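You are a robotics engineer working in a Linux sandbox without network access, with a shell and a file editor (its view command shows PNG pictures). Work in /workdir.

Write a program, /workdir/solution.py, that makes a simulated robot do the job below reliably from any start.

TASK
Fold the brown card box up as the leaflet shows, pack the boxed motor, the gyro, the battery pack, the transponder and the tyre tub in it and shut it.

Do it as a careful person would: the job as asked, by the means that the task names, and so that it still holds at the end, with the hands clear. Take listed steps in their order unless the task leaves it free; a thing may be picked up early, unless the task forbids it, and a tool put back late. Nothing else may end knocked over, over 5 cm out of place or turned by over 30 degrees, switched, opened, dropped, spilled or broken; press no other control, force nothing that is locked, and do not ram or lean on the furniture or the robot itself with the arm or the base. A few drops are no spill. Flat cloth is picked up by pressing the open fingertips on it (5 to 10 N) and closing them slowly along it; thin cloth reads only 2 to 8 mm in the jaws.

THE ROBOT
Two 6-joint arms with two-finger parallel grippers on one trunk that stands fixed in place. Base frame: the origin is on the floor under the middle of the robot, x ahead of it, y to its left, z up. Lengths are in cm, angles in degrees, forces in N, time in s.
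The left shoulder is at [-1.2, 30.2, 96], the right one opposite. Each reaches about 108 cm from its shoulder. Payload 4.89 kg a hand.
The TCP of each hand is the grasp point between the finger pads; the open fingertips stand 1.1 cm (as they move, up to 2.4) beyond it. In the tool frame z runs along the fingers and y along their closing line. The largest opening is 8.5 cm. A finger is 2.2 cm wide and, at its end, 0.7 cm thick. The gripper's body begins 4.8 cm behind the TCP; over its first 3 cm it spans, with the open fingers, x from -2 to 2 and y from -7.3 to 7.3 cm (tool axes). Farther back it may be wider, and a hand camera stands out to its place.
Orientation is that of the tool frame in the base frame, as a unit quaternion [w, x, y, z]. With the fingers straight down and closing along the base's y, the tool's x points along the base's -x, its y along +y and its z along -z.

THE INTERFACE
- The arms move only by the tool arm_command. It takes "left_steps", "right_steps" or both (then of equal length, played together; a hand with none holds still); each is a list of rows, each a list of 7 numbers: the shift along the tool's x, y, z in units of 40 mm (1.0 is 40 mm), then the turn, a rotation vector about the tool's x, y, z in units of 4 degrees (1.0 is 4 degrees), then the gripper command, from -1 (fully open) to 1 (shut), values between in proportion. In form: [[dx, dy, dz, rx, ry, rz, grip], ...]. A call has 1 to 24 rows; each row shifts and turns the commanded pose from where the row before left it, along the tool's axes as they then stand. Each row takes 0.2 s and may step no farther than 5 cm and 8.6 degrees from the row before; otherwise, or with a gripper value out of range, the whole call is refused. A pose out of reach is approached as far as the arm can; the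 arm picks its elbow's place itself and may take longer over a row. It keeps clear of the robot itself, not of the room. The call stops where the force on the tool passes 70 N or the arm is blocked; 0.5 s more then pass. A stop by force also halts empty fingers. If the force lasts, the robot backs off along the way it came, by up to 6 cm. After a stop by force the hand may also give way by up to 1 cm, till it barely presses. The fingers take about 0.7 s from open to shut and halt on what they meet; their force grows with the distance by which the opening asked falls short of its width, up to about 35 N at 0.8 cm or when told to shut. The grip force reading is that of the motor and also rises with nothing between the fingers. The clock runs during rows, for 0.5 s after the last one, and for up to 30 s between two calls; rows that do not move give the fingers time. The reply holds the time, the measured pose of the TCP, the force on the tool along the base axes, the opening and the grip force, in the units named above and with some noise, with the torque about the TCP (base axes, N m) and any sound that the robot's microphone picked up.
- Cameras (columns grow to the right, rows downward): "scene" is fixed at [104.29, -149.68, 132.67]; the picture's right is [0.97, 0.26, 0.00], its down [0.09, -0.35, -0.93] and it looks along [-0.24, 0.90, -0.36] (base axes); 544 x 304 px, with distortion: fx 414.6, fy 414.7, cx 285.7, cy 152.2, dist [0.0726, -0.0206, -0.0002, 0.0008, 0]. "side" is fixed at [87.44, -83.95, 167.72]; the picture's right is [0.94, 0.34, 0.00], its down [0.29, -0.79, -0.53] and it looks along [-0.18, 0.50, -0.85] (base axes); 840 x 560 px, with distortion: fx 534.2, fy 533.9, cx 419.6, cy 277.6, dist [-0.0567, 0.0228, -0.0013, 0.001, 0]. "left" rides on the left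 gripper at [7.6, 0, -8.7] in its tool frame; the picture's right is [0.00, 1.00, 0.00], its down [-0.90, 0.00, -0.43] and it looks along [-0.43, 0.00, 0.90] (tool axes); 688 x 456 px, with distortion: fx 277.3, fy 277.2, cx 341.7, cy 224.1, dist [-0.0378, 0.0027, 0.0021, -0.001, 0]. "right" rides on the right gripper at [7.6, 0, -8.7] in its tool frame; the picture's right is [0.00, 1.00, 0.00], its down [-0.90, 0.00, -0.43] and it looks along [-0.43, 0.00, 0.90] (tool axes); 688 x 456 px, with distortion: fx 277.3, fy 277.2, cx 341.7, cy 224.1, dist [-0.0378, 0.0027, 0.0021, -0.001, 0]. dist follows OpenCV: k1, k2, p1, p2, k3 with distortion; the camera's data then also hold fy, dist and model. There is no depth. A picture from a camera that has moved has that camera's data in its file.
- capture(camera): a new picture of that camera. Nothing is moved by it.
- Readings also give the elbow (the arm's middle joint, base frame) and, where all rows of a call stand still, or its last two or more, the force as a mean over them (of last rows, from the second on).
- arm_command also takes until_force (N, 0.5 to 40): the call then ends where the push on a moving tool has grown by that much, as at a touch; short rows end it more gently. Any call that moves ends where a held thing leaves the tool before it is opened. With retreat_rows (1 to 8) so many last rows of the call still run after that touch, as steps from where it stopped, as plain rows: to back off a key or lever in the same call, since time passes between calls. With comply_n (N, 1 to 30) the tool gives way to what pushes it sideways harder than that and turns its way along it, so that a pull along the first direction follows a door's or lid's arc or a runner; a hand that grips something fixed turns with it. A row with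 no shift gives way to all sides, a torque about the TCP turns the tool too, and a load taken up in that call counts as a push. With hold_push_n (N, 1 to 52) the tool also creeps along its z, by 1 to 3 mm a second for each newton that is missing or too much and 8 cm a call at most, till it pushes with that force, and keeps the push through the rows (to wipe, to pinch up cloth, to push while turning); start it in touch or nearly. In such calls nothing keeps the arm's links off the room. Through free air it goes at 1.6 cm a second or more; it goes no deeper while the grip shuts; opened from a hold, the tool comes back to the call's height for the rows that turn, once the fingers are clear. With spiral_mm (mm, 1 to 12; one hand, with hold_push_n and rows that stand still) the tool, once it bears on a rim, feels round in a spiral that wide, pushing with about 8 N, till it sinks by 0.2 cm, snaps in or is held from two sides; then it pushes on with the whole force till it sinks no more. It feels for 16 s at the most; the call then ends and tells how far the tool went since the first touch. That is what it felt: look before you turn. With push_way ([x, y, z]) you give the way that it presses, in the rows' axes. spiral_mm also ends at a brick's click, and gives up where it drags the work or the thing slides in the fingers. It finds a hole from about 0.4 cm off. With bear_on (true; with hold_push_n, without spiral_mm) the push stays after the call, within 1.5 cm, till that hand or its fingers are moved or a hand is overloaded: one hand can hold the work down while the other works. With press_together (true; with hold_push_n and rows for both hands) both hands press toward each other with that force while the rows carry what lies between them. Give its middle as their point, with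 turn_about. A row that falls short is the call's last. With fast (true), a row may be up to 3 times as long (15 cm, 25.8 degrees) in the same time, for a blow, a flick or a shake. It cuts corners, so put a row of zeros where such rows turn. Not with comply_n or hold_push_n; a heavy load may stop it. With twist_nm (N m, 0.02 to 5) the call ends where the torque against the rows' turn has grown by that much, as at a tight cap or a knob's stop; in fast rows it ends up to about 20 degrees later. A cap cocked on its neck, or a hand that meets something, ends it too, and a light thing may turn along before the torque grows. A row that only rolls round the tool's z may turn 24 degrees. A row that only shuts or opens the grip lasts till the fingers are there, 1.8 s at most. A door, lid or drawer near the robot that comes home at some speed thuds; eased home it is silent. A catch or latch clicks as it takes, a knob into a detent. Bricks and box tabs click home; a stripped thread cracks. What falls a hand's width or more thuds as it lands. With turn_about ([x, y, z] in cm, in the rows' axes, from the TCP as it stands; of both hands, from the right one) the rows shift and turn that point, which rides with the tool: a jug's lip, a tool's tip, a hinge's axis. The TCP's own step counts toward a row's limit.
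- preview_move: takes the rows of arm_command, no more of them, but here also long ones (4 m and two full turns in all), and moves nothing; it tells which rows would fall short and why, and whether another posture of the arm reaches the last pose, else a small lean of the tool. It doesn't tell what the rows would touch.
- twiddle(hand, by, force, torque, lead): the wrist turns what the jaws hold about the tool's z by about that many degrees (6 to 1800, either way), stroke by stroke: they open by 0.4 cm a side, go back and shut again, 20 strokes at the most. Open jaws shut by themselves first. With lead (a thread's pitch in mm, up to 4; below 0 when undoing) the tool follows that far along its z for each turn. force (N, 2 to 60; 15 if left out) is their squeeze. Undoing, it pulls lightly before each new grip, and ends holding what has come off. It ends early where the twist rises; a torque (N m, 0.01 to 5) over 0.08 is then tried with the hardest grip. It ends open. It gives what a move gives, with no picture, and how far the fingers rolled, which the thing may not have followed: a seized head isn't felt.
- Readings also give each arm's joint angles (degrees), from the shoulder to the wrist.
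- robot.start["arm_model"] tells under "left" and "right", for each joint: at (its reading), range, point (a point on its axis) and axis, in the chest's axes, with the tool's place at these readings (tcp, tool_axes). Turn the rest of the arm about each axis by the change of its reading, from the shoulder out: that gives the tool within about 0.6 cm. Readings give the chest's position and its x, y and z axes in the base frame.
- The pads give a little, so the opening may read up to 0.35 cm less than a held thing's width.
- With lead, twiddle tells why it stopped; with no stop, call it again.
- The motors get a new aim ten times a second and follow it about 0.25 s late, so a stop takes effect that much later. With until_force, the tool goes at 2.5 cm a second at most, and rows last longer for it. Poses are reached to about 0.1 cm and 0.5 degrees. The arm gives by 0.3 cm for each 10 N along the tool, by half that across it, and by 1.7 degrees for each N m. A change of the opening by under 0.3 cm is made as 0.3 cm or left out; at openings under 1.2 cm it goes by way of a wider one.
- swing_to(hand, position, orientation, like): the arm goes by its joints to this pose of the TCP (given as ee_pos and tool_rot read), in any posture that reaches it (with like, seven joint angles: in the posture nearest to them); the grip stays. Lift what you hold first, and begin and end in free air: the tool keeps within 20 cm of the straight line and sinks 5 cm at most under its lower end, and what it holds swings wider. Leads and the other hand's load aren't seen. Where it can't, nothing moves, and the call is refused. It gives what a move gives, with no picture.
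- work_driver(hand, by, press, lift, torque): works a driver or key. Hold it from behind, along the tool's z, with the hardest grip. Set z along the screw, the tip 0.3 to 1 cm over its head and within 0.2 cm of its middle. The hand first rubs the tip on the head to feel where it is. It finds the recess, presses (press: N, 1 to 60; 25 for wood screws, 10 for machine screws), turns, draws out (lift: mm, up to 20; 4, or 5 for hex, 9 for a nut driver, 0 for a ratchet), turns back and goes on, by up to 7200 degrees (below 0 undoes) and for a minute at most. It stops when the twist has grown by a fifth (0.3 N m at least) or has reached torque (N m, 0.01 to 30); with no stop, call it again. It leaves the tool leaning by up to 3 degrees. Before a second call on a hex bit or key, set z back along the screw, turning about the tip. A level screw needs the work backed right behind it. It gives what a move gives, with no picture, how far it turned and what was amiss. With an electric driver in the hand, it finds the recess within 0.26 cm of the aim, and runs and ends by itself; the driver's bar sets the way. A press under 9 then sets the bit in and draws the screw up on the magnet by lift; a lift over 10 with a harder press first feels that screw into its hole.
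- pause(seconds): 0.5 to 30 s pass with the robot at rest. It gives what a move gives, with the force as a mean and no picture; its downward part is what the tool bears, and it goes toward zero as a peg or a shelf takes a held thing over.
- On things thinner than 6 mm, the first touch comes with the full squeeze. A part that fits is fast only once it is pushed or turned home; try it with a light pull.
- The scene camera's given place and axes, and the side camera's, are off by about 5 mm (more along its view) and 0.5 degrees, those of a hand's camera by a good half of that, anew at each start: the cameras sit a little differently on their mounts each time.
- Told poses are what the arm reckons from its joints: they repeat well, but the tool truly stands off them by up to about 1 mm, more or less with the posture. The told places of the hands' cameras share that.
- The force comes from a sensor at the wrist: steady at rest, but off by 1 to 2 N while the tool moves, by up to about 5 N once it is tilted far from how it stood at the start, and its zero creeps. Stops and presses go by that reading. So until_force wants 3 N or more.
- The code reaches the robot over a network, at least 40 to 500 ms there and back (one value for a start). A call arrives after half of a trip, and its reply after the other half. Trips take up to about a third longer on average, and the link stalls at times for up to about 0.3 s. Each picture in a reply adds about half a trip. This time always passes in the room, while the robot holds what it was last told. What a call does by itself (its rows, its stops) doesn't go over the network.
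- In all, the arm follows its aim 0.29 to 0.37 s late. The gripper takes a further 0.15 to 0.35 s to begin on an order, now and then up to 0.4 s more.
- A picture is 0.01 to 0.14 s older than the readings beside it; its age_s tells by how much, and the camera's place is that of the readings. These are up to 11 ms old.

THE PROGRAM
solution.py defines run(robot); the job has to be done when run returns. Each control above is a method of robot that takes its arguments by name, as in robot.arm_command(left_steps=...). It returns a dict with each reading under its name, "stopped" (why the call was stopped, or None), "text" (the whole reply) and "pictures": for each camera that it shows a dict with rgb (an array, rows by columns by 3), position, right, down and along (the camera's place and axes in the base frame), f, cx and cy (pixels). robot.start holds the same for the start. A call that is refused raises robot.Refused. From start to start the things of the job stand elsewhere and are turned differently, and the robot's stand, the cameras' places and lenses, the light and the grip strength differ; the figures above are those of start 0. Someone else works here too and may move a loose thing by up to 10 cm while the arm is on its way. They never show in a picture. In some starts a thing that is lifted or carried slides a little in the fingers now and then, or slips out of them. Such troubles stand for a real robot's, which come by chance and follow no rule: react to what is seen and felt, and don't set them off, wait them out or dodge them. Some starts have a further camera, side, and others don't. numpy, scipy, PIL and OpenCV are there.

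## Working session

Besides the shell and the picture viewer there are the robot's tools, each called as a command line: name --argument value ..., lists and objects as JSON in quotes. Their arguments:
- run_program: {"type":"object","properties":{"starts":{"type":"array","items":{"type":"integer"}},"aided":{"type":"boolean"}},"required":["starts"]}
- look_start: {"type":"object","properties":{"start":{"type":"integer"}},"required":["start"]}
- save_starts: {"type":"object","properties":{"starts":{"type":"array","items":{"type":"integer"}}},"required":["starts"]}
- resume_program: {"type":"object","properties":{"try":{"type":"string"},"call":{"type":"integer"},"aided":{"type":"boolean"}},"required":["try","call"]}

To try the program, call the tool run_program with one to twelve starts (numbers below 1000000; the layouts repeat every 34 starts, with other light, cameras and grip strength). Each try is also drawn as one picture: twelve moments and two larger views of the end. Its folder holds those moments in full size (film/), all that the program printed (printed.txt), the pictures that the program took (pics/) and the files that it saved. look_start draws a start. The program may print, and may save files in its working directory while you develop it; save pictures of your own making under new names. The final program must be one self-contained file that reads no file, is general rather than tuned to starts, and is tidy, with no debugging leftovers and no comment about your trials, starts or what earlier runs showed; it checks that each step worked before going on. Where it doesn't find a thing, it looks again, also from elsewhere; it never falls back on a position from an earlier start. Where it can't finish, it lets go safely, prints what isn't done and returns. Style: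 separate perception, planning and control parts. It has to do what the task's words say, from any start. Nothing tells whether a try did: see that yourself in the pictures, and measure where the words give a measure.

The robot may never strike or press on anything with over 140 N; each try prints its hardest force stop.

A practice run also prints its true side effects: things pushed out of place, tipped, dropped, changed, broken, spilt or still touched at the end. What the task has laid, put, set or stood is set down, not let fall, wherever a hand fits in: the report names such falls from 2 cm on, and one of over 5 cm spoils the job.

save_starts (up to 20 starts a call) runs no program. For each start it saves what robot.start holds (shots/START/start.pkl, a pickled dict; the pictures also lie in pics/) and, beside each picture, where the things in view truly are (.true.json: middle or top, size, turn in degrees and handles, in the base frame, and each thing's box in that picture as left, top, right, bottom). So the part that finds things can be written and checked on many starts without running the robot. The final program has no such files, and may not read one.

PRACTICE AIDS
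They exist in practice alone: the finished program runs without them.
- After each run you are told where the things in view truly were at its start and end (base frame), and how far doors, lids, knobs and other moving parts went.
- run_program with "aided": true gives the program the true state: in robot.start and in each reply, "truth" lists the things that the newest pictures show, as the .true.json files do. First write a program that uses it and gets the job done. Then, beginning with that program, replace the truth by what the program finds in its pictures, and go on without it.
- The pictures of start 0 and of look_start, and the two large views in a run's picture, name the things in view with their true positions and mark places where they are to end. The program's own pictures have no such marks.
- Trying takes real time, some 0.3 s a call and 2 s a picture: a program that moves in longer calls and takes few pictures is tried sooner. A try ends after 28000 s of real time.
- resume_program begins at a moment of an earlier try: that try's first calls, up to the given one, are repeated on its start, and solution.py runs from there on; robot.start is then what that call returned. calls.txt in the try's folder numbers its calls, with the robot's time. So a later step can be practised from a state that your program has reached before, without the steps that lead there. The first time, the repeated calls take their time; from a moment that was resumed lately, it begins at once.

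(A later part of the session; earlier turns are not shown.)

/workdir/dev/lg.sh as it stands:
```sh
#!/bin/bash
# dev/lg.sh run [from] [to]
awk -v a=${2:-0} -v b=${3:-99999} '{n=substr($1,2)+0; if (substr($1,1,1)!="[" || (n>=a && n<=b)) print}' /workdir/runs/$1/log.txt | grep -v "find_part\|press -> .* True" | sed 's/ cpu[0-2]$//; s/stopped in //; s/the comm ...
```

run_program --starts '[400,402,434,570,62,60]' --aided true

```text
start 400: the program ran to its end; ended at 1579 s after 597 calls; force stops 0; side effects: none; picture: runs/096_start400/film.png
truly, at the start (base frame, cm): brown card box middle [73.4, 38.1, 74.1], turned 99.0 degrees; boxed motor middle [103.8, 25.7, 75.2], turned -127.0 degrees; brown card box inside top [73.2, 38.1, 74.3], turned 99.0 degrees; gyro middle [101.4, 54.7, 75.0], turned 35.0 degrees; battery pack middle [98.6, 62.8, 75.2], turned -40.0 degrees; transponder middle [32.6, 55.5, 75.0], turned 93.0 degrees; tyre tub middle [35.3, 36.9, 75.1], turned 73.0 degrees; brown card box right lid wing middle [52.1, 45.9, 74.1], turned to 0.0 degrees (shut 90.0, open 0.0); card box leaflet middle [70.0, 62.0, 88.5], turned 0.0 degrees; brown card box right back ear middle [61.7, 48.6, 74.1], turned to 0.0 degrees (shut 90.0, open 0.0); brown card box lid flap middle [45.4, 33.5, 74.1], turned to 0.0 degrees (shut 90.0, open 0.0); brown card box left lid wing middle [55.7, 24.0, 74.1], turned to 0.0 degrees (shut 90.0, open 0.0); brown card box lid middle [54.2, 35.0, 74.1], turned to 0.0 degrees (shut 90.0, open 0.0); brown card box right side middle [71.5, 50.2, 74.1], turned to 0.0 degrees (shut 90.0, open 0.0); brown card box back wall middle [63.6, 36.5, 74.1], turned to -0.0 degrees (shut 90.0, open 0.0); brown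 card box left back ear middle [65.6, 24.5, 74.1], turned to 0.0 degrees (shut 90.0, open 0.0)
truly, at the end (base frame, cm): brown card box middle [60.7, 35.2, 74.1], turned 116.0 degrees; boxed motor middle [58.3, 32.2, 75.5], turned -153.0 degrees; brown card box inside top [60.6, 35.2, 74.3], turned 116.0 degrees; gyro middle [61.4, 40.0, 75.3], turned 26.0 degrees; battery pack middle [63.6, 35.2, 75.5], turned 26.0 degrees; transponder middle [55.9, 37.2, 75.3], turned 27.0 degrees; tyre tub middle [63.6, 29.9, 75.4], turned 71.0 degrees; brown card box left lid wing middle [64.3, 27.0, 77.0], turned to 95.6 degrees (shut 90.0, open 0.0); brown card box left side middle [65.0, 26.6, 76.7], turned to 89.9 degrees (shut 90.0, open 0.0); brown card box left back ear middle [57.4, 26.0, 76.7], turned to 89.5 degrees (shut 90.0, open 0.0); brown card box left front ear middle [70.1, 32.4, 76.7], turned to 89.6 degrees (shut 90.0, open 0.0); brown card box lid middle [60.1, 34.9, 79.0], turned to 94.6 degrees (shut 90.0, open 0.0); brown card box wall top middle [67.1, 38.4, 79.3], turned to 88.6 degrees (shut 90.0, open 0.0); brown card box right lid wing middle [56.3, 43.1, 77.0], turned to 96.1 degrees (shut 90.0, open 0.0); brown card box back wall middle [54.0, 31.9, 76.7], turned to 87.7 degrees (shut 90.0, open 0.0); brown card box right side middle [56.4, 43.9, 76.7], turned to 89.9 degrees (shut 90.0, open 0.0)
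truly, parts that move: brown card box right lid wing turns from 90 (shut) to 0 (open) degrees: 0 at the start, 0 to 168.1 on the way, 96.1 at the end; brown card box right back ear turns from 90 (shut) to 0 (open) degrees: 0 at the start, -43.1 to 161.1 on the way, 89.5 at the end; brown card box lid flap turns from 90 (shut) to 0 (open) degrees: 0 at the start, 0 to 94.6 on the way, 84.1 at the end; brown card box left lid wing turns from 90 (shut) to 0 (open) degrees: 0 at the start, 0 to 166.4 on the way, 95.6 at the end; brown card box lid turns from 90 (shut) to 0 (open) degrees: 0 at the start, -0.5 to 94.6 on the way, 94.6 at the end; brown card box right side turns from 90 (shut) to 0 (open) degrees: 0 at the start, 0 to 148.3 on the way, 89.9 at the end; brown card box back wall turns from 90 (shut) to 0 (open) degrees: -0 at the start, -0.2 to 90.6 on the way, 87.7 at the end; brown card box left back ear turns from 90 (shut) to 0 (open) degrees: 0 at the start, -39.9 to 164.5 on the way, 89.5 at the end
[418] Mishap: the fingers did not close on the gyro.
[462] Mishap: the gyro is not in sight.
[597] The box is folded, packed and shut.

start 402: the program ran to its end; ended at 1759 s after 610 calls; force stops 0; side effects: none; picture: runs/096_start402/film.png
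truly, at the start (base frame, cm): brown card box middle [76.0, 32.9, 74.1], turned 85.0 degrees; boxed motor middle [104.8, 23.6, 75.2], turned 146.0 degrees; brown card box inside top [75.8, 32.9, 74.3], turned 85.0 degrees; gyro middle [107.4, 55.2, 75.0], turned -15.0 degrees; battery pack middle [102.9, 31.3, 75.2], turned 45.0 degrees; transponder middle [45.1, 21.5, 75.0], turned 47.0 degrees; tyre tub middle [39.0, 39.7, 75.1], turned 80.0 degrees; brown card box lid flap middle [47.7, 35.2, 74.1], turned to 0.0 degrees (shut 90.0, open 0.0); brown card box right lid wing middle [57.2, 45.6, 74.1], turned to 0.0 degrees (shut 90.0, open 0.0); brown card box lid middle [56.6, 34.5, 74.1], turned to 0.0 degrees (shut 90.0, open 0.0); card box leaflet middle [70.0, 57.1, 88.5], turned 0.0 degrees; brown card box right back ear middle [67.1, 45.9, 74.1], turned to 0.0 degrees (shut 90.0, open 0.0); brown card box back wall middle [66.1, 33.7, 74.1], turned to -0.0 degrees (shut 90.0, open 0.0); brown card box left lid wing middle [55.4, 23.4, 74.1], turned to 0.0 degrees (shut 90.0, open 0.0); brown card box left back ear middle [65.1, 21.5, 74.1], turned to 0.0 degrees (shut 90.0, open 0.0); brown card box right side middle [77.0, 45.1, 74.1], turned to 0.0 degrees (shut 90.0, open 0.0)
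truly, at the end (base frame, cm): brown card box middle [62.7, 29.2, 74.1], turned 110.0 degrees; boxed motor middle [58.8, 25.9, 75.5], turned 20.0 degrees; brown card box inside top [62.5, 29.1, 74.3], turned 110.0 degrees; gyro middle [57.1, 31.3, 75.3], turned 20.0 degrees; battery pack middle [64.4, 28.3, 75.5], turned 20.0 degrees; transponder middle [62.6, 33.1, 75.3], turned 21.0 degrees; tyre tub middle [63.6, 23.2, 75.4], turned 24.0 degrees; brown card box lid middle [62.0, 28.9, 78.9], turned to 94.8 degrees (shut 90.0, open 0.0); brown card box wall top middle [69.3, 31.6, 79.3], turned to 88.8 degrees (shut 90.0, open 0.0); brown card box right lid wing middle [59.1, 37.5, 77.0], turned to 95.4 degrees (shut 90.0, open 0.0); brown card box right side middle [59.3, 38.2, 76.7], turned to 89.7 degrees (shut 90.0, open 0.0); brown card box right back ear middle [53.7, 33.1, 76.7], turned to 89.5 degrees (shut 90.0, open 0.0); brown card box right front ear middle [67.0, 37.9, 76.7], turned to 89.6 degrees (shut 90.0, open 0.0); brown card box back wall middle [55.6, 26.6, 76.7], turned to 87.7 degrees (shut 90.0, open 0.0); brown card box inner wall middle [69.0, 31.5, 76.8], turned to 91.7 degrees (shut 90.0, open 0.0); brown card box lid flap middle [68.6, 31.4, 76.5], turned to 83.4 degrees (shut 90.0, open 0.0)
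truly, parts that move: brown card box lid flap turns from 90 (shut) to 0 (open) degrees: 0 at the start, 0 to 95.6 on the way, 83.4 at the end; brown card box right lid wing turns from 90 (shut) to 0 (open) degrees: 0 at the start, 0 to 166.2 on the way, 95.4 at the end; brown card box lid turns from 90 (shut) to 0 (open) degrees: 0 at the start, -0.7 to 94.8 on the way, 94.8 at the end; brown card box right back ear turns from 90 (shut) to 0 (open) degrees: 0 at the start, -42.3 to 163.3 on the way, 89.5 at the end; brown card box back wall turns from 90 (shut) to 0 (open) degrees: -0 at the start, -0.2 to 90.6 on the way, 87.7 at the end; brown card box left lid wing turns from 90 (shut) to 0 (open) degrees: 0 at the start, 0 to 166.6 on the way, 95.6 at the end; brown card box left back ear turns from 90 (shut) to 0 (open) degrees: 0 at the start, -38.9 to 166.9 on the way, 89.5 at the end; brown card box right side turns from 90 (shut) to 0 (open) degrees: 0 at the start, 0 to 147.8 on the way, 89.7 at the end
[550] Mishap: the box is not where it was.
[572] Mishap: a pose was out of reach.
[610] The box is folded, packed and shut.

start 434: the program ran to its end; ended at 1513 s after 567 calls; force stops 0; side effects: none; picture: runs/096_start434/film.png
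truly, at the start (base frame, cm): brown card box middle [73.4, 38.1, 74.1], turned 99.0 degrees; boxed motor middle [103.8, 25.7, 75.2], turned -127.0 degrees; brown card box inside top [73.2, 38.1, 74.3], turned 99.0 degrees; gyro middle [101.4, 54.7, 75.0], turned 35.0 degrees; battery pack middle [98.6, 62.8, 75.2], turned -40.0 degrees; transponder middle [32.6, 55.5, 75.0], turned 93.0 degrees; tyre tub middle [35.3, 36.9, 75.1], turned 73.0 degrees; card box leaflet middle [70.0, 62.0, 88.5], turned 0.0 degrees; brown card box right lid wing middle [52.1, 45.9, 74.1], turned to 0.0 degrees (shut 90.0, open 0.0); brown card box left lid wing middle [55.7, 24.0, 74.1], turned to 0.0 degrees (shut 90.0, open 0.0); brown card box right back ear middle [61.7, 48.6, 74.1], turned to 0.0 degrees (shut 90.0, open 0.0); brown card box right side middle [71.5, 50.2, 74.1], turned to 0.0 degrees (shut 90.0, open 0.0); brown card box left back ear middle [65.6, 24.5, 74.1], turned to 0.0 degrees (shut 90.0, open 0.0); brown card box lid middle [54.2, 35.0, 74.1], turned to 0.0 degrees (shut 90.0, open 0.0); brown card box lid flap middle [45.4, 33.5, 74.1], turned to 0.0 degrees (shut 90.0, open 0.0); brown card box back wall middle [63.6, 36.5, 74.1], turned to -0.0 degrees (shut 90.0, open 0.0)
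truly, at the end (base frame, cm): brown card box middle [58.7, 35.3, 74.1], turned 122.0 degrees; boxed motor middle [56.3, 32.6, 75.5], turned -147.0 degrees; brown card box inside top [58.5, 35.3, 74.3], turned 122.0 degrees; gyro middle [58.4, 40.2, 75.3], turned 33.0 degrees; battery pack middle [61.1, 35.7, 75.5], turned 32.0 degrees; transponder middle [53.5, 37.1, 75.3], turned 33.0 degrees; tyre tub middle [61.3, 30.4, 75.4], turned 64.0 degrees; brown card box lid middle [58.1, 35.0, 79.0], turned to 94.4 degrees (shut 90.0, open 0.0); brown card box wall top middle [64.7, 39.1, 79.3], turned to 89.1 degrees (shut 90.0, open 0.0); brown card box left lid wing middle [63.1, 27.5, 77.1], turned to 95.7 degrees (shut 90.0, open 0.0); brown card box left side middle [63.8, 27.2, 76.7], turned to 90.1 degrees (shut 90.0, open 0.0); brown card box left back ear middle [56.3, 25.8, 76.7], turned to 89.5 degrees (shut 90.0, open 0.0); brown card box left front ear middle [68.2, 33.5, 76.7], turned to 89.6 degrees (shut 90.0, open 0.0); brown card box lid flap middle [64.0, 38.7, 76.6], turned to 84.5 degrees (shut 90.0, open 0.0); brown card box inner wall middle [64.4, 39.0, 76.8], turned to 90.9 degrees (shut 90.0, open 0.0); brown card box back wall middle [52.3, 31.3, 76.7], turned to 87.7 degrees (shut 90.0, open 0.0)
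truly, parts that move: brown card box right lid wing turns from 90 (shut) to 0 (open) degrees: 0 at the start, 0 to 168 on the way, 96.2 at the end; brown card box left lid wing turns from 90 (shut) to 0 (open) degrees: 0 at the start, -0.5 to 166.8 on the way, 95.7 at the end; brown card box right back ear turns from 90 (shut) to 0 (open) degrees: 0 at the start, -44.4 to 163.3 on the way, 89.5 at the end; brown card box right side turns from 90 (shut) to 0 (open) degrees: 0 at the start, 0 to 148.6 on the way, 89.6 at the end; brown card box left back ear turns from 90 (shut) to 0 (open) degrees: 0 at the start, -43.2 to 165.3 on the way, 89.5 at the end; brown card box lid turns from 90 (shut) to 0 (open) degrees: 0 at the start, -0.6 to 94.4 on the way, 94.4 at the end; brown card box lid flap turns from 90 (shut) to 0 (open) degrees: 0 at the start, -0.1 to 95.5 on the way, 84.5 at the end; brown card box back wall turns from 90 (shut) to 0 (open) degrees: -0 at the start, -0.2 to 90.6 on the way, 87.7 at the end
[567] The box is folded, packed and shut.

start 570: the program ran to its end; ended at 1720 s after 581 calls; force stops 0; side effects: none; picture: runs/096_start570/film.png
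truly, at the start (base frame, cm): brown card box middle [73.4, 38.1, 74.1], turned 99.0 degrees; boxed motor middle [103.8, 25.7, 75.2], turned -127.0 degrees; brown card box inside top [73.2, 38.1, 74.3], turned 99.0 degrees; gyro middle [101.4, 54.8, 75.0], turned 35.0 degrees; battery pack middle [98.6, 62.9, 75.2], turned -40.0 degrees; transponder middle [32.6, 55.5, 75.0], turned 93.0 degrees; tyre tub middle [35.3, 36.9, 75.1], turned 73.0 degrees; brown card box lid flap middle [45.4, 33.6, 74.1], turned to 0.0 degrees (shut 90.0, open 0.0); brown card box right lid wing middle [52.1, 45.9, 74.1], turned to 0.0 degrees (shut 90.0, open 0.0); brown card box left lid wing middle [55.7, 24.0, 74.1], turned to 0.0 degrees (shut 90.0, open 0.0); brown card box lid middle [54.2, 35.0, 74.1], turned to 0.0 degrees (shut 90.0, open 0.0); brown card box left back ear middle [65.6, 24.5, 74.1], turned to 0.0 degrees (shut 90.0, open 0.0); brown card box right back ear middle [61.6, 48.6, 74.1], turned to 0.0 degrees (shut 90.0, open 0.0); brown card box left side middle [75.4, 26.1, 74.1], turned to 0.0 degrees (shut 90.0, open 0.0); brown card box back wall middle [63.6, 36.5, 74.1], turned to -0.0 degrees (shut 90.0, open 0.0); card box leaflet middle [70.0, 62.1, 88.5], turned 0.0 degrees
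truly, at the end (base frame, cm): brown card box middle [59.6, 34.9, 74.1], turned 115.0 degrees; boxed motor middle [54.7, 37.3, 75.5], turned 25.0 degrees; brown card box inside top [59.4, 34.9, 74.3], turned 115.0 degrees; gyro middle [56.9, 32.2, 75.3], turned 24.0 degrees; battery pack middle [62.3, 34.7, 75.5], turned 24.0 degrees; transponder middle [59.6, 39.8, 75.3], turned 25.0 degrees; tyre tub middle [61.4, 29.2, 75.4], turned 79.0 degrees; brown card box lid middle [58.9, 34.6, 79.0], turned to 94.5 degrees (shut 90.0, open 0.0); brown card box wall top middle [66.0, 37.9, 79.3], turned to 88.9 degrees (shut 90.0, open 0.0); brown card box right lid wing middle [55.4, 42.9, 77.0], turned to 96.3 degrees (shut 90.0, open 0.0); brown card box right side middle [55.5, 43.7, 76.7], turned to 89.9 degrees (shut 90.0, open 0.0); brown card box right back ear middle [50.3, 38.1, 76.7], turned to 89.5 degrees (shut 90.0, open 0.0); brown card box right front ear middle [63.2, 44.0, 76.7], turned to 89.6 degrees (shut 90.0, open 0.0); brown card box back wall middle [52.8, 31.8, 76.7], turned to 87.7 degrees (shut 90.0, open 0.0); brown card box inner wall middle [65.7, 37.8, 76.8], turned to 91.6 degrees (shut 90.0, open 0.0); brown card box lid flap middle [65.3, 37.6, 76.6], turned to 83.7 degrees (shut 90.0, open 0.0)
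truly, parts that move: brown card box lid flap turns from 90 (shut) to 0 (open) degrees: 0 at the start, 0 to 94.5 on the way, 83.7 at the end; brown card box right lid wing turns from 90 (shut) to 0 (open) degrees: 0 at the start, 0 to 167.6 on the way, 96.3 at the end; brown card box left lid wing turns from 90 (shut) to 0 (open) degrees: 0 at the start, -0.1 to 167.9 on the way, 96.5 at the end; brown card box lid turns from 90 (shut) to 0 (open) degrees: 0 at the start, -0.5 to 94.5 on the way, 94.5 at the end; brown card box left back ear turns from 90 (shut) to 0 (open) degrees: 0 at the start, -42.3 to 163.7 on the way, 89.5 at the end; brown card box right back ear turns from 90 (shut) to 0 (open) degrees: 0 at the start, -39.8 to 164.1 on the way, 89.5 at the end; brown card box left side turns from 90 (shut) to 0 (open) degrees: 0 at the start, 0 to 148.3 on the way, 89.9 at the end; brown card box back wall turns from 90 (shut) to 0 (open) degrees: -0 at the start, -0.2 to 90.6 on the way, 87.7 at the end
[66] Mishap: the box is not where it was.
[581] The box is folded, packed and shut.

start 62: the program ran to its end; ended at 1478 s after 550 calls; force stops 0; side effects: none; picture: runs/096_start62/film.png
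truly, at the start (base frame, cm): brown card box middle [76.0, 32.9, 74.1], turned 85.0 degrees; boxed motor middle [104.8, 23.6, 75.2], turned 146.0 degrees; brown card box inside top [75.8, 32.9, 74.3], turned 85.0 degrees; gyro middle [107.4, 55.2, 75.0], turned -15.0 degrees; battery pack middle [102.9, 31.3, 75.2], turned 45.0 degrees; transponder middle [45.1, 21.5, 75.0], turned 47.0 degrees; tyre tub middle [39.0, 39.7, 75.1], turned 80.0 degrees; brown card box lid flap middle [47.7, 35.2, 74.1], turned to 0.0 degrees (shut 90.0, open 0.0); brown card box right lid wing middle [57.2, 45.6, 74.1], turned to 0.0 degrees (shut 90.0, open 0.0); brown card box lid middle [56.6, 34.5, 74.1], turned to 0.0 degrees (shut 90.0, open 0.0); brown card box left back ear middle [65.1, 21.5, 74.1], turned to 0.0 degrees (shut 90.0, open 0.0); brown card box left lid wing middle [55.4, 23.4, 74.1], turned to 0.0 degrees (shut 90.0, open 0.0); card box leaflet middle [70.0, 57.1, 88.5], turned 0.0 degrees; brown card box left side middle [75.0, 20.7, 74.1], turned to 0.0 degrees (shut 90.0, open 0.0); brown card box right back ear middle [67.1, 45.9, 74.1], turned to 0.0 degrees (shut 90.0, open 0.0); brown card box back wall middle [66.1, 33.7, 74.1], turned to -0.0 degrees (shut 90.0, open 0.0)
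truly, at the end (base frame, cm): brown card box middle [59.5, 30.2, 74.1], turned 114.0 degrees; boxed motor middle [56.9, 27.8, 75.5], turned 24.0 degrees; brown card box inside top [59.3, 30.1, 74.3], turned 114.0 degrees; gyro middle [60.3, 35.1, 75.3], turned 24.0 degrees; battery pack middle [62.0, 30.1, 75.5], turned 24.0 degrees; transponder middle [54.9, 33.0, 75.3], turned 24.0 degrees; tyre tub middle [61.6, 24.8, 75.4], turned 76.0 degrees; brown card box lid middle [58.9, 29.9, 79.0], turned to 94.7 degrees (shut 90.0, open 0.0); brown card box wall top middle [66.0, 33.1, 79.3], turned to 90.2 degrees (shut 90.0, open 0.0); brown card box right lid wing middle [55.4, 38.2, 77.0], turned to 95.0 degrees (shut 90.0, open 0.0); brown card box right side middle [55.6, 38.9, 76.7], turned to 90.3 degrees (shut 90.0, open 0.0); brown card box right back ear middle [50.2, 33.4, 76.7], turned to 89.5 degrees (shut 90.0, open 0.0); brown card box right front ear middle [63.2, 39.2, 76.7], turned to 89.6 degrees (shut 90.0, open 0.0); brown card box inner wall middle [65.7, 32.9, 76.7], turned to 89.8 degrees (shut 90.0, open 0.0); brown card box back wall middle [52.6, 27.1, 76.7], turned to 87.7 degrees (shut 90.0, open 0.0); brown card box lid flap middle [65.2, 32.7, 76.5], turned to 84.0 degrees (shut 90.0, open 0.0)
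truly, parts that move: brown card box lid flap turns from 90 (shut) to 0 (open) degrees: 0 at the start, 0 to 96 on the way, 84 at the end; brown card box right lid wing turns from 90 (shut) to 0 (open) degrees: 0 at the start, 0 to 165.1 on the way, 95 at the end; brown card box lid turns from 90 (shut) to 0 (open) degrees: 0 at the start, -0.6 to 94.7 on the way, 94.7 at the end; brown card box left back ear turns from 90 (shut) to 0 (open) degrees: 0 at the start, -42.4 to 163.5 on the way, 89.5 at the end; brown card box left lid wing turns from 90 (shut) to 0 (open) degrees: 0 at the start, 0 to 166.6 on the way, 95.5 at the end; brown card box left side turns from 90 (shut) to 0 (open) degrees: 0 at the start, 0 to 148.2 on the way, 90.2 at the end; brown card box right back ear turns from 90 (shut) to 0 (open) degrees: 0 at the start, -39.8 to 166.6 on the way, 89.5 at the end; brown card box back wall turns from 90 (shut) to 0 (open) degrees: -0 at the start, -0.2 to 90.6 on the way, 87.7 at the end
[550] The box is folded, packed and shut.

start 60: the program ran to its end; ended at 1580 s after 575 calls; force stops 0; side effects: none; picture: runs/096_start60/film.png
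truly, at the start (base frame, cm): brown card box middle [73.4, 38.1, 74.1], turned 99.0 degrees; boxed motor middle [103.8, 25.7, 75.2], turned -127.0 degrees; brown card box inside top [73.2, 38.1, 74.3], turned 99.0 degrees; gyro middle [101.4, 54.7, 75.0], turned 35.0 degrees; battery pack middle [98.6, 62.8, 75.2], turned -40.0 degrees; transponder middle [32.6, 55.5, 75.0], turned 93.0 degrees; tyre tub middle [35.3, 36.9, 75.1], turned 73.0 degrees; brown card box right lid wing middle [52.1, 45.9, 74.1], turned to 0.0 degrees (shut 90.0, open 0.0); brown card box lid flap middle [45.4, 33.5, 74.1], turned to 0.0 degrees (shut 90.0, open 0.0); brown card box lid middle [54.2, 35.0, 74.1], turned to 0.0 degrees (shut 90.0, open 0.0); brown card box right back ear middle [61.7, 48.6, 74.1], turned to 0.0 degrees (shut 90.0, open 0.0); brown card box left lid wing middle [55.7, 24.0, 74.1], turned to 0.0 degrees (shut 90.0, open 0.0); brown card box left back ear middle [65.6, 24.5, 74.1], turned to 0.0 degrees (shut 90.0, open 0.0); brown card box back wall middle [63.6, 36.5, 74.1], turned to -0.0 degrees (shut 90.0, open 0.0); card box leaflet middle [70.0, 62.0, 88.5], turned 0.0 degrees; brown card box left side middle [75.4, 26.1, 74.1], turned to 0.0 degrees (shut 90.0, open 0.0)
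truly, at the end (base frame, cm): brown card box middle [58.6, 34.8, 74.1], turned 117.0 degrees; boxed motor middle [56.4, 31.7, 75.5], turned -150.0 degrees; brown card box inside top [58.5, 34.7, 74.3], turned 117.0 degrees; gyro middle [61.7, 34.7, 75.3], turned 27.0 degrees; battery pack middle [58.8, 39.2, 75.5], turned 27.0 degrees; transponder middle [53.7, 36.8, 75.3], turned 27.0 degrees; tyre tub middle [61.5, 29.7, 75.4], turned 64.0 degrees; brown card box lid middle [58.0, 34.4, 79.0], turned to 94.0 degrees (shut 90.0, open 0.0); brown card box wall top middle [64.9, 38.0, 79.3], turned to 88.6 degrees (shut 90.0, open 0.0); brown card box right lid wing middle [54.1, 42.5, 77.1], turned to 96.1 degrees (shut 90.0, open 0.0); brown card box right side middle [54.2, 43.4, 76.7], turned to 89.5 degrees (shut 90.0, open 0.0); brown card box right back ear middle [49.2, 37.6, 76.7], turned to 89.7 degrees (shut 90.0, open 0.0); brown card box right front ear middle [61.8, 44.0, 76.7], turned to 89.6 degrees (shut 90.0, open 0.0); brown card box lid flap middle [64.2, 37.7, 76.7], turned to 84.4 degrees (shut 90.0, open 0.0); brown card box inner wall middle [64.6, 37.9, 76.8], turned to 91.9 degrees (shut 90.0, open 0.0); brown card box back wall middle [51.9, 31.3, 76.7], turned to 87.7 degrees (shut 90.0, open 0.0)
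truly, parts that move: brown card box right lid wing turns from 90 (shut) to 0 (open) degrees: 0 at the start, 0 to 167.7 on the way, 96.1 at the end; brown card box lid flap turns from 90 (shut) to 0 (open) degrees: 0 at the start, 0 to 96.1 on the way, 84.4 at the end; brown card box lid turns from 90 (shut) to 0 (open) degrees: 0 at the start, -0.5 to 94 on the way, 94 at the end; brown card box right back ear turns from 90 (shut) to 0 (open) degrees: 0 at the start, -28.2 to 159.5 on the way, 89.7 at the end; brown card box left lid wing turns from 90 (shut) to 0 (open) degrees: 0 at the start, 0 to 167.5 on the way, 95.9 at the end; brown card box left back ear turns from 90 (shut) to 0 (open) degrees: 0 at the start, -37.8 to 164.4 on the way, 89.7 at the end; brown card box back wall turns from 90 (shut) to 0 (open) degrees: -0 at the start, -0.2 to 90.6 on the way, 87.7 at the end; brown card box left side turns from 90 (shut) to 0 (open) degrees: 0 at the start, -0.1 to 147 on the way, 89.5 at the end
[424] Mishap: the fingers did not close on the gyro.
[464] Mishap: the battery pack is not in sight.
[575] The box is folded, packed and shut.
```

```bash
cd /workdir; W=200 dev/lg.sh 096_start402 520 610; echo; W=200 dev/lg.sh 096_start400 385 480
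```

```text
[521 1493s] STOP row 10 (left hand): the force on the tool changed by as much as was asked; {left: ([ 0., -0.,  0.])}
[522 1495s] grip -> left 4.0 got 4.0
[524 1498s] check_place -> left boxerr [ 0.29 -1.06] -0.4
[528 1506s] carry_out -> boxed motor err [0.15 0.01] 1
[529 1513s] carry_out ======== tyre tub left lean 0 h8.5 (69.2,6.9,90) > (42.8,8.0,81) {}
[533 1523s] grip -> left 0.0 got 4.29
[536 1535s] STOP row 10 (left hand): the force on the tool changed by as much as was asked; {left: ([-0., -1.,  1.])}
[537 1537s] grip -> left 5.3 got 5.28
[539 1540s] check_place -> left boxerr [ 0.29 -1.06] -0.4
[540 1540s] carry_out -> tyre tub err [0.14 0.28] -56
[540 1540s] take_up ======== raise the lid
[544 1554s] check_place -> left boxerr [ 0.29 -1.06] -0.4
[550 1567s] check_place TROUBLE the box is not where it was
[550 1567s] take_up TROUBLE the box is not where it was
[550 1567s] PRINT Mishap: the box is not where it was.
[559 1588s] survey -> boxerr [0.09 0.35] -0.5 at (42.3,14.2,111)  cpu3
[559 1588s] take_up ======== raise the lid
[561 1596s] check_place -> left boxerr [0.09 0.35] -0.5
[567 1606s] check_place -> right boxerr [0.09 0.35] -0.5
[569 1610s] take_up -> right rolled False hold [ 0.   -8.13  7.86] lean 15
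[572 1623s] TXT right hand out of reach, approached as far as the arm can: row 1 (row 1: the arm would meet the other arm; short by 0.6 cm and 0.0 degrees) [-4.6, 39.3, 0.0, 83.9, 108.8, 85.9, -164.6]
[572 1623s] PRINT Mishap: a pose was out of reach.
[578 1642s] fold_state -> {back: 12} n1 truth {lid flap: 50, lid: -1, left lid wing: 96, right lid wing: 96, back wall: 12, right back ear: 92, left back ear: 95, right side: 90, wall top: 85}
[578 1642s] fold_state -> {back: 12} n1 truth {lid flap: 50, lid: -1, left lid wing: 96, right lid wing: 96, back wall: 12, right back ear: 92, left back ear: 95, right side: 90, wall top: 85}
[578 1642s] check_fold -> boxerr [0.22 0.21] -0.5
[578 1642s] take_up ======== shut the box
[583 1662s] check_place -> left boxerr [0.22 0.21] -0.5
[589 1676s] check_place -> right boxerr [0.22 0.21] -0.5
[591 1680s] take_up -> right rolled False hold [ 0.   -8.53  7.71] lean 25
[605 1743s] fold_state -> {back: 87, lid: 92, flap: 89} n1 truth {lid: 95, right back ear: 90, right lid wing: 95, wall top: 89, right side: 90, back wall: 88, right front ear: 90, inner wall: 92, lid
[605 1743s] fold_state -> {back: 87, lid: 92, flap: 89} n1 truth {lid: 95, right back ear: 90, right lid wing: 95, wall top: 89, right side: 90, back wall: 88, right front ear: 90, inner wall: 92, lid
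[607 1750s] fold_state -> {back: 87, lid: 92, flap: 89} n2 truth {left lid wing: 96, left side: 90, left back ear: 90, left front ear: 90, lid: 95, wall top: 89, back wall: 88, lid flap: 83, inner wal
[607 1750s] fold_state -> {back: 87, lid: 90, flap: 89} n2 truth {left lid wing: 96, left side: 90, left back ear: 90, left front ear: 90, lid: 95, wall top: 89, back wall: 88, lid flap: 83, inner wal
[607 1750s] check_fold -> boxerr [0.15 0.19] -0.3 cpu3
[610 1758s] extra views {lid: 95, wall top: 89, right lid wing: 95, right side: 90, right back ear: 90, right front ear: 90, back wall: 88, inner wall: 92, lid flap: 83}
[610 1758s] PRINT The box is folded, packed and shut.
[610 1758s] END cpu 97.877143274

[385 1008s] carry_out ======== transponder right lean 30 h8.5 (13.0,35.6,91) > (35.9,17.4,26) {}
[389 1017s] grip -> right 0.0 got 2.71
[392 1028s] STOP row 10 (right hand): the force on the tool changed by as much as was asked; {right: ([ 1., -1., -1.])}
[393 1030s] grip -> right 3.7 got 3.73
[395 1033s] check_place -> right boxerr [ 0.13 -0.03] -0.5
[396 1033s] carry_out -> transponder err [ 0.04 -0.02] 0
[399 1046s] carry_out ======== boxed motor left lean 30 h8.5 (83.8,5.8,53) > (38.3,12.6,26) {}
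[403 1054s] grip -> left 0.0 got 4.81
[407 1068s] STOP row 8 (left hand): the force on the tool changed by as much as was asked; {left: ([-1.,  0.,  1.])}
[408 1070s] grip -> left 5.8 got 5.89
[410 1072s] check_place -> left boxerr [ 0.13 -0.03] -0.5
[411 1072s] carry_out -> boxed motor err [ 0.08 -0.27] 0
[412 1079s] carry_out ======== gyro left lean 56 h5.0 (81.4,34.4,23) > (67.0,15.0,23) {}
[416 1088s] grip -> left 0.0 got 0.0
[417 1090s] grip -> left 7.2 got 7.29
[418 1092s] carry_out TROUBLE the fingers did not close on the gyro
[418 1092s] PRINT Mishap: the fingers did not close on the gyro.
[425 1112s] survey -> boxerr [0.03 0.11] -0.7 at (40.9,15.4,117) battery pack err [0.02 0.19] 3; tyre tub err [-0.11  0.02] 74; gyro err [-0.02  0.39] 13 cpu4
[425 1112s] draw_near ======== gyro (75.8,37.7,18)
[445 1168s] draw_near -> True (73.8,33.9,32) gyro err [-0.38  0.47] 2 cpu9
[448 1181s] carry_out ======== gyro left lean 44 h5.0 (73.8,33.9,32) > (57.0,23.0,32) {}
[452 1190s] grip -> left 0.0 got 4.6
[455 1199s] STOP row 8 (left hand): the force on the tool changed by as much as was asked; {left: ([2., 1., 1.])}
[456 1201s] grip -> left 5.5 got 5.59
[462 1216s] carry_out TROUBLE the gyro is not in sight
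[462 1216s] PRINT Mishap: the gyro is not in sight.
[468 1232s] survey -> boxerr [ 0.15 -0.09] -0.6 at (40.7,15.2,116) battery pack err [0.02 0.19] 3; tyre tub err [-0.11  0.02] 74; gyro err [0.06 0.21] 4 cpu4
[469 1236s] carry_out ======== gyro left lean 0 h8.5 (56.7,23.5,19) > (41.1,19.9,26) {}
[473 1245s] grip -> left 0.0 got 3.15
[476 1255s] STOP row 9 (left hand): the force on the tool changed by as much as was asked; {left: ([-0.,  0.,  2.])}
[477 1257s] grip -> left 4.2 got 4.12
[479 1259s] check_place -> left boxerr [ 0.15 -0.09] -0.6
[480 1259s] carry_out -> gyro err [0.31 0.13] -1
[480 1259s] draw_near ======== battery pack (78.7,42.7,-43)
```

```bash
cd /workdir; cat src/g_control.py
```

```text
# ======================================================================================
# Control
# ======================================================================================

MOST_ROWS = 24
HOLD_FORCES = {"floor": 30.0, "lid": 30.0, "top": 18.0}
SLIDE_FORCE, DRAG_FORCE = 15.0, 8.0
STIFFNESS = 23.0
BESIDE, RIM_HEIGHTS, FREE_OVERHANGS = 0.6, (0.03, 0.07, -0.02, -0.2), (2.0, 3.0, 1.0)
NARROWEST_PART, LOCKED_WALL = 1.4, 1.15


class OutOfReach(Trouble):
    """An arm has stopped short of a pose without meeting anything."""


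class Arms:
    """Moves the arms along waypoints and keeps track of what they were told."""

    def __init__(self, robot):
        self.robot = robot
        self.readings, self.sounds = dict(robot.start), ""
        self.aim = {hand: Waypoint(self.place(hand), min(OPEN, self.width(hand))) for hand in HANDS}

    def place(self, hand):
        w, x, y, z = self.readings[f"{hand}_tool_rot"]
        return pose(self.readings[f"{hand}_ee_pos"], Rotation.from_quat([x, y, z, w]).as_matrix())

    def width(self, hand):
        return self.readings[f"{hand}_width"]

    def force(self, hand):
        return np.array(self.readings[f"{hand}_force"], float)

    def balls(self, hand):
        angles = self.readings[f"{hand}_joint angles"]
        return arm_balls(hand, np.array([[*angles[:2], *angles[3:]]], float), self.aim[hand].width)

    def call(self, control, **arguments):
        try:
            reply = control(**arguments)
        except self.robot.Refused as refusal:
            raise Trouble(f"the robot refused: {refusal}") from refusal
        self.readings.update(reply)
        return reply

    def look(self, camera):
        return self.call(self.robot.capture, camera=camera)["pictures"][camera]

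    @staticmethod
    def row(start, end):
        shift = start.place[:3, :3].T @ (end.place[:3, 3] - start.place[:3, 3]) / 4
        return [*map(float, shift), *map(float, turn_between(start.place, end.place) / 4),
                float(np.clip(1 - 2 * end.width / OPEN, -1, 1))]

    def move(self, paths, step=4.5, angle=8.0, wait=0, until=None):
        """The hands follow their paths in step, then wait so many rows; with until, returns whether they met something."""
        options = {"until_force": until} if until else {}
        paths = {hand: [*path, *path[-1:] * wait] for hand, path in paths.items()}
        while all(paths.values()):
            paths = dict(zip(paths, refined_together([[self.aim[hand], *path] for hand, path in paths.items()], step, angle)))
            rows = {f"{hand}_steps": [self.row(*leg) for leg in zip(path, path[1:MOST_ROWS + 1])] for hand, path in paths.items()}
            reply = self.call(self.robot.arm_command, **rows, **options)
            self.sounds += " ".join(re.findall(r"heard: (.*)", reply["text"]))
            shortfalls = re.findall(r"short by ([\d.]+) cm and ([\d.]+) degrees", reply["text"])
            stopped, short = reply["stopped"] or "", any(float(by) > 0.4 or float(turned) > 3 for by, turned in shortfalls)
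            last = min([len(*list(rows.values())[:1]), *map(int, re.findall(r"row (\d+)", stopped)[:1])])
            for hand, path in paths.items():
                self.aim[hand] = Waypoint(self.place(hand), path[last].width) if stopped or short else path[last]
            if stopped and len(paths) == 1:
                self.take_up_aim(other(*paths))
            if until and stopped and "left the tool" not in stopped:
                return True
            if stopped and "left the tool" not in stopped:
                raise Trouble(stopped)
            if short:
                raise OutOfReach("a pose was out of reach")
            paths = {hand: path[last + (not stopped):] for hand, path in paths.items()}
        return False

    def follow(self, hand, path, **options):
        return self.move({hand: path}, **options)

    def take_up_aim(self, hand):
        """A stop makes both hands forget their aims; this gives the bystander its aim and its push back."""
        aim, self.aim[hand] = self.aim[hand], Waypoint(self.place(hand), self.aim[hand].width)
        if gap(aim.place, self.place(hand))[0] > 0.25:
            self.follow(hand, [aim], step=0.6, wait=1)

    def settle(self, hand):
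        """In free air: takes out what the hand stands off its aim, and returns the force that it reads."""
        aim = self.aim[hand]
        self.aim[hand] = Waypoint(self.place(hand), aim.width)
        self.follow(hand, [aim], wait=2)
        return self.force(hand)

    def grip(self, hand, width, wait=3):
        self.follow(hand, [self.aim[hand].opened(width)], wait=wait)

    def press(self, hand, way, force, unloaded, most=1.8, friction=0.0):
        """Moves the aim along way till the hand pushes with this force, over what its friction on the table takes."""
        def missing():
            return force + np.dot(self.force(hand) - unloaded, way + friction * Z)

        moved = 0.0
        for _ in range(6):
            if abs(missing()) < 0.08 * force + 1:
                break
            further = min(missing() / STIFFNESS * (1.0 if missing() > 0 else 0.6), most - moved)
            moved += further
            self.follow(hand, [self.aim[hand].shifted(further * way)], step=0.15, wait=3)
        return missing() < 0.4 * force


class Hands:
    """Brings the hands to their work without touching anything on the way."""

    def __init__(self, arms, room):
        self.arms, self.room = arms, room
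        self.hold = None

    def try_travel(self, hand, goal, blocks):
        self.arms.aim[hand] = Waypoint(self.arms.place(hand), self.arms.aim[hand].width)
        path = plan_travel(self.room, hand, self.arms.aim[hand], goal, blocks, self.arms.balls(other(hand)))
        with suppress(OutOfReach):
            if path:
                self.arms.follow(hand, path, wait=2)
            return path is not None
        return False

    def make_way(self, hand, work, blocks):
        """Takes a hand that is not needed out of the space that the other will work in, if it can."""
        if self.hold and self.hold[0] == hand:
            self.let_go()
        places = rest_places(self.room, hand, self.arms.aim[hand], work, self.arms.balls(other(hand)))
        return any(self.try_travel(hand, place, blocks) for place in places)

    def reach(self, hand, path, blocks, keep_free=None):
        """Brings the hand to the start of a path, with the other arm out of the way; returns whether it could."""
        if self.hold and self.hold[0] == hand:
            self.let_go()
        work = balls_at(hand, refined(path, 2.5, 12))
        if keep_free:
            work = joined(work, keep_free)
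        if ball_clearance(self.arms.balls(other(hand)), work).min() < ENOUGH_ROOM + ARM_GAP:
            if not self.make_way(other(hand), work, blocks):
                return False
        if self.try_travel(hand, path[0], blocks):
            return True
        way = [self.arms.aim[hand], *(plan_travel(self.room, hand, self.arms.aim[hand], path[0], blocks) or [])]
        return (len(way) > 1 and self.make_way(other(hand), joined(work, balls_at(hand, way)), blocks)
                and self.try_travel(hand, path[0], blocks))

    def go_to_view(self, target, distance, blocks, hands=HANDS, wide=None, unlike=()):
        """Takes a camera to where it sees the target, from another side than the unlike views; returns its hand."""
        self.let_go()
        choices = []
        for hand in hands:
            bystander = self.arms.balls(other(hand))
            for cost, view in view_places(self.room, hand, self.arms.aim[hand], target, distance, blocks, wide, unlike)[:4]:
                choices.append((cost + (ball_clearance(bystander, sight_balls(view, target))[0] < ENOUGH_ROOM), hand, view))
        for _, hand, view in sorted(choices, key=lambda choice: choice[0]):
            if self.reach(hand, [view], blocks, sight_balls(view, target)):
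                return hand
        return None

    def bring(self, hand, path, blocks, keep_free=None):
        if not self.reach(hand, path, blocks, keep_free):
            raise Trouble(f"the {hand} arm has no free way")

    def bear_down(self, hand, point, force):
        """Comes down from above the point and presses on it."""
        self.arms.follow(hand, [point.shifted(0.8 * Z)], step=2.5, wait=2)
        unloaded = self.arms.settle(hand)
        self.arms.follow(hand, [point.shifted(-0.6 * force / STIFFNESS * Z)], step=0.4, wait=3)
        if not self.arms.press(hand, -Z, force, unloaded):
            raise Trouble(f"the {hand} hand meets nothing to press on")

    def drag(self, hand, path, force, step):
        """Presses on the path's first point, and keeps the pressure on to its end."""
        self.bear_down(hand, path[0], force)
        depth = (self.arms.aim[hand].place - path[0].place)[2, 3]
        self.arms.follow(hand, [point.shifted(depth * Z) for point in path], step=step, angle=6, wait=2)

    def carry_box(self, hand, path):
        """Takes the box by its front wall along the path, or back to where it stood if anything stops it."""
        self.arms.follow(hand, path[:1], step=1.5)
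        self.arms.grip(hand, 0.0)
        passed = [path[0].opened(0.0)]
        try:
            for point in path[1:]:
                if self.arms.width(hand) < CARD:
                    raise Trouble("the box is not between the fingers")
                self.arms.follow(hand, [point.opened(0.0)], step=1.0, angle=3, wait=1)
                passed.append(point.opened(0.0))
        except Trouble:
            self.arms.follow(hand, passed[::-1], step=1.0, angle=3, wait=2)
            raise
        self.arms.grip(hand, path[0].width)

    def take_hold(self, hand, point, force):
        self.hold = (hand, point)
        self.bear_down(hand, point, force)

    def ease_off(self, hand, point):
        """Lifts a pressing hand to the point; the jerk of a finger that comes unstuck may stop it once."""
        try:
            self.arms.follow(hand, [point], step=0.5, wait=2)
        except Trouble:
            self.arms.follow(hand, [point], step=0.5, wait=2)

    def let_go(self):
        if self.hold:
            (hand, point), self.hold = self.hold, None
            self.ease_off(hand, point.shifted(0.5 * Z))
            with suppress(Trouble):
                self.arms.follow(hand, [point.shifted(HOLD_APPROACH * Z)], step=2.5)

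    def feel_level(self, hand, point, unloaded):
        """Comes down on the point; returns how much higher than that the hand finds a surface, or None."""
        for depth in (0.25, 0.45):
            self.arms.follow(hand, [point.shifted(-depth * Z)], step=0.3, wait=3)
            push = (self.arms.force(hand) - unloaded)[2]
            if push > 1.8:
                return (self.arms.place(hand) - point.place)[2, 3] + push / 80
        return None

    def meet_edge(self, hand, edge, outward, push, unloaded):
        """Moves the finger in till it bears on something; returns how far outside the expected edge that is."""
        self.arms.follow(hand, [self.arms.aim[hand].shifted(-0.3 * outward)], step=0.15, wait=3)
        if not self.arms.press(hand, -outward, push, unloaded, most=1.5, friction=0.4):
            raise Trouble("the finger does not meet the card's edge")
        return np.dot((self.arms.place(hand) - edge.place)[:3, 3], outward)

    def bear_on_edge(self, hand, edge, outward, push, unloaded, attempt):
        """Brings the finger to bear on the flat card's edge: from the table or, beyond its rim, about level with it."""
        def go(*spots):
            self.arms.follow(hand, [edge.shifted(out * outward + up * Z) for out, up in spots], step=0.4, wait=2)

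        overhang = -self.room.inside(edge.place[:3, 3] + OPEN / 2 * outward)
        is_free = overhang > FREE_OVERHANGS[attempt % len(FREE_OVERHANGS)]
        level = None if is_free else self.feel_level(hand, edge.shifted(BESIDE * outward), unloaded)
        go((BESIDE, -0.3 if level is None else level - 0.15))
        out = self.meet_edge(hand, edge, outward, push, unloaded) - 0.45
        if is_free or (level is not None and (out < 0 or overhang < -2.5)):
            return
        # What the finger has met may be the rim or the card; the level just behind it tells which.
        go((out + 0.85, -0.3 if level is None else level), (out + 0.85, 0.8), (out, 0.8))
        self.arms.settle(hand)
        level = max(self.feel_level(hand, edge.shifted(out * outward), unloaded) or 0.0, -0.1)
        if level < CARD / 2:
            go((out, level - 0.15))
        else:
            height = min(level - CARD, 0.1) + RIM_HEIGHTS[(attempt - int(overhang > 0.3)) % len(RIM_HEIGHTS)]
            go((out, 0.8), (out + 0.85, 0.8), (out + 0.85, height))
            self.arms.settle(hand)
        self.meet_edge(hand, edge, outward, push, unloaded)

    def lift_edge(self, hand, crease, place, rolled, push, attempt):
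        """Lifts the flat panel by its edge; returns the box's place as it was felt, and whether the edge stayed on the pad."""
        outward, (edge,) = place[:3, :3] @ crease.outward, placed([crease.pad((crease.length, 0))], place, rolled)
        self.arms.follow(hand, [edge.shifted(BESIDE * outward + 0.8 * Z)], step=1.0, wait=2)
        unloaded = self.arms.settle(hand)
        self.bear_on_edge(hand, edge, outward, push, unloaded, attempt)
        felt = (self.arms.aim[hand].place - edge.place)[:3, 3] + (self.arms.force(hand) - unloaded) / STIFFNESS
        place = shifted(place, np.dot(felt, outward) * outward)
        rise, leave = crease.lift(push / STIFFNESS)
        self.arms.follow(hand, placed(rise, place, rolled), step=0.3, wait=2)
        stayed = np.dot(self.arms.force(hand) - unloaded, outward) > 0.35 * push
        self.arms.follow(hand, placed(leave, place, rolled), step=1.0)
        return place, stayed

    def pinch_home(self, hand, path, rocking):
        """Pinches the rolled wall together, rocking while it sticks on the way; returns whether its tabs locked."""
        for _ in range(3):
            self.arms.sounds = ""
            self.arms.follow(hand, path, step=0.5, angle=3, wait=2)
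            for _ in range(6):
                if "click" not in self.arms.sounds and self.arms.width(hand) > LOCKED_WALL:
                    self.arms.follow(hand, rocking, step=0.5, angle=3)
            thickness = self.arms.width(hand)
            self.arms.grip(hand, path[0].width)
            locked = "click" in self.arms.sounds or 2 * CARD < thickness < LOCKED_WALL
            if locked or not LOCKED_WALL < thickness < path[0].width - 0.5:
                break
        if not locked:
            self.arms.grip(hand, OPEN)
        self.arms.follow(hand, [self.arms.aim[hand].shifted(FREE_HEIGHT * Z)], step=2.5, wait=2)
        return locked

    def work_together(self, paths):
        """The holding hand leaves its hold, and both go on along their paths in step unless the card resists."""
        (holder, _), self.hold = self.hold, None
        self.ease_off(holder, paths[holder][0])
        if self.arms.move(paths, step=0.35, angle=2, wait=2, until=16):
            raise Trouble("the card does not give way")

    def holds_part(self, hand):
        return self.arms.aim[hand].width == 0 and self.arms.width(hand) > NARROWEST_PART

    def take_part(self, transfer):
        hand, arms = transfer.hand, self.arms
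        try:
            if arms.follow(hand, transfer.approach(), step=1.0, wait=1, until=7):
                raise Trouble(f"the fingers met something beside the {transfer.part.name}")
            arms.grip(hand, 0.0, wait=4)
            if not self.holds_part(hand) or arms.width(hand) > transfer.grasp.width + 0.8:
                raise Trouble(f"the fingers did not close on the {transfer.part.name}")
        except Trouble:
            arms.grip(hand, transfer.approach()[0].width)
            arms.follow(hand, transfer.approach()[1::-1], step=1.5)
            raise

    def carry_part(self, hand, path):
        self.arms.follow(hand, [point.opened(0.0) for point in path], step=2.0, angle=6, wait=2)
        if not self.holds_part(hand):
            raise Trouble("the part slipped out of the fingers")

    def set_down(self, hand, point):
        """Lowers the part till it stands and lets go, unless it meets nothing, or something well above the point."""
        arms, point = self.arms, point.opened(0.0)
        stands = (arms.follow(hand, [point.shifted(0.9 * Z)], step=1.0, wait=2, until=6)
                  or arms.follow(hand, [point.shifted(-1.6 * Z)], step=0.15, wait=2, until=4))
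        if not stands or (arms.place(hand) - point.place)[2, 3] > 1.4:
            raise Trouble("the part cannot be set down in its place")
        arms.grip(hand, arms.width(hand) + 1.0)
        arms.follow(hand, [arms.aim[hand].shifted(HOLD_APPROACH * Z)], step=1.5, wait=2)

    def transfer(self, transfer):
        """Takes a part to the transfer's goal, or puts it back if it cannot be set down there."""
        hand, (start, *way, goal) = transfer.hand, transfer.carriage()
        self.take_part(transfer)
        try:
            self.carry_part(hand, way)
            self.set_down(hand, goal)
        except Trouble:
            if self.holds_part(hand):
                here = self.arms.aim[hand]
                self.carry_part(hand, [here.shifted((way[0].place - here.place)[2, 3] * Z), way[0]])
                self.set_down(hand, start)
            raise

    def withdraw(self):
        """Lets go of the card, and lifts both hands clear of the table as far as they can."""
        for hand in sorted(HANDS, key=lambda hand: bool(self.hold) and hand == self.hold[0]):
            with suppress(Trouble):
                if self.hold and hand == self.hold[0]:
                    self.let_go()
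                else:
                    self.lift_clear(hand)

    def lift_clear(self, hand):
        """Sets down and lets go of whatever is between the fingers, and lifts the hand."""
        if self.holds_part(hand):
            here = self.arms.aim[hand]
            self.arms.follow(hand, [here.shifted((self.room.top - here.place[2, 3]) * Z)], step=0.4, until=5)
        if self.arms.width(hand) > self.arms.aim[hand].width + 0.15:
            self.arms.grip(hand, min(OPEN, self.arms.width(hand) + 1.5))
        start = self.arms.aim[hand]
        rise = self.room.top + 1.5 * FREE_HEIGHT - start.place[2, 3]
        for by in (rise, rise / 2) if rise > 0 else ():
            path = [start.drawn_back(min(by, 2.0)), start.drawn_back(min(by, 2.0)).shifted(by * Z)]
            sweep = sweep_of(self.room, hand, path, slack=0.7)
            if sweep and sweep.room > min(0.0, self.room.clearance(self.arms.balls(hand))[0]):
                return self.arms.follow(hand, path, step=1.5)
```

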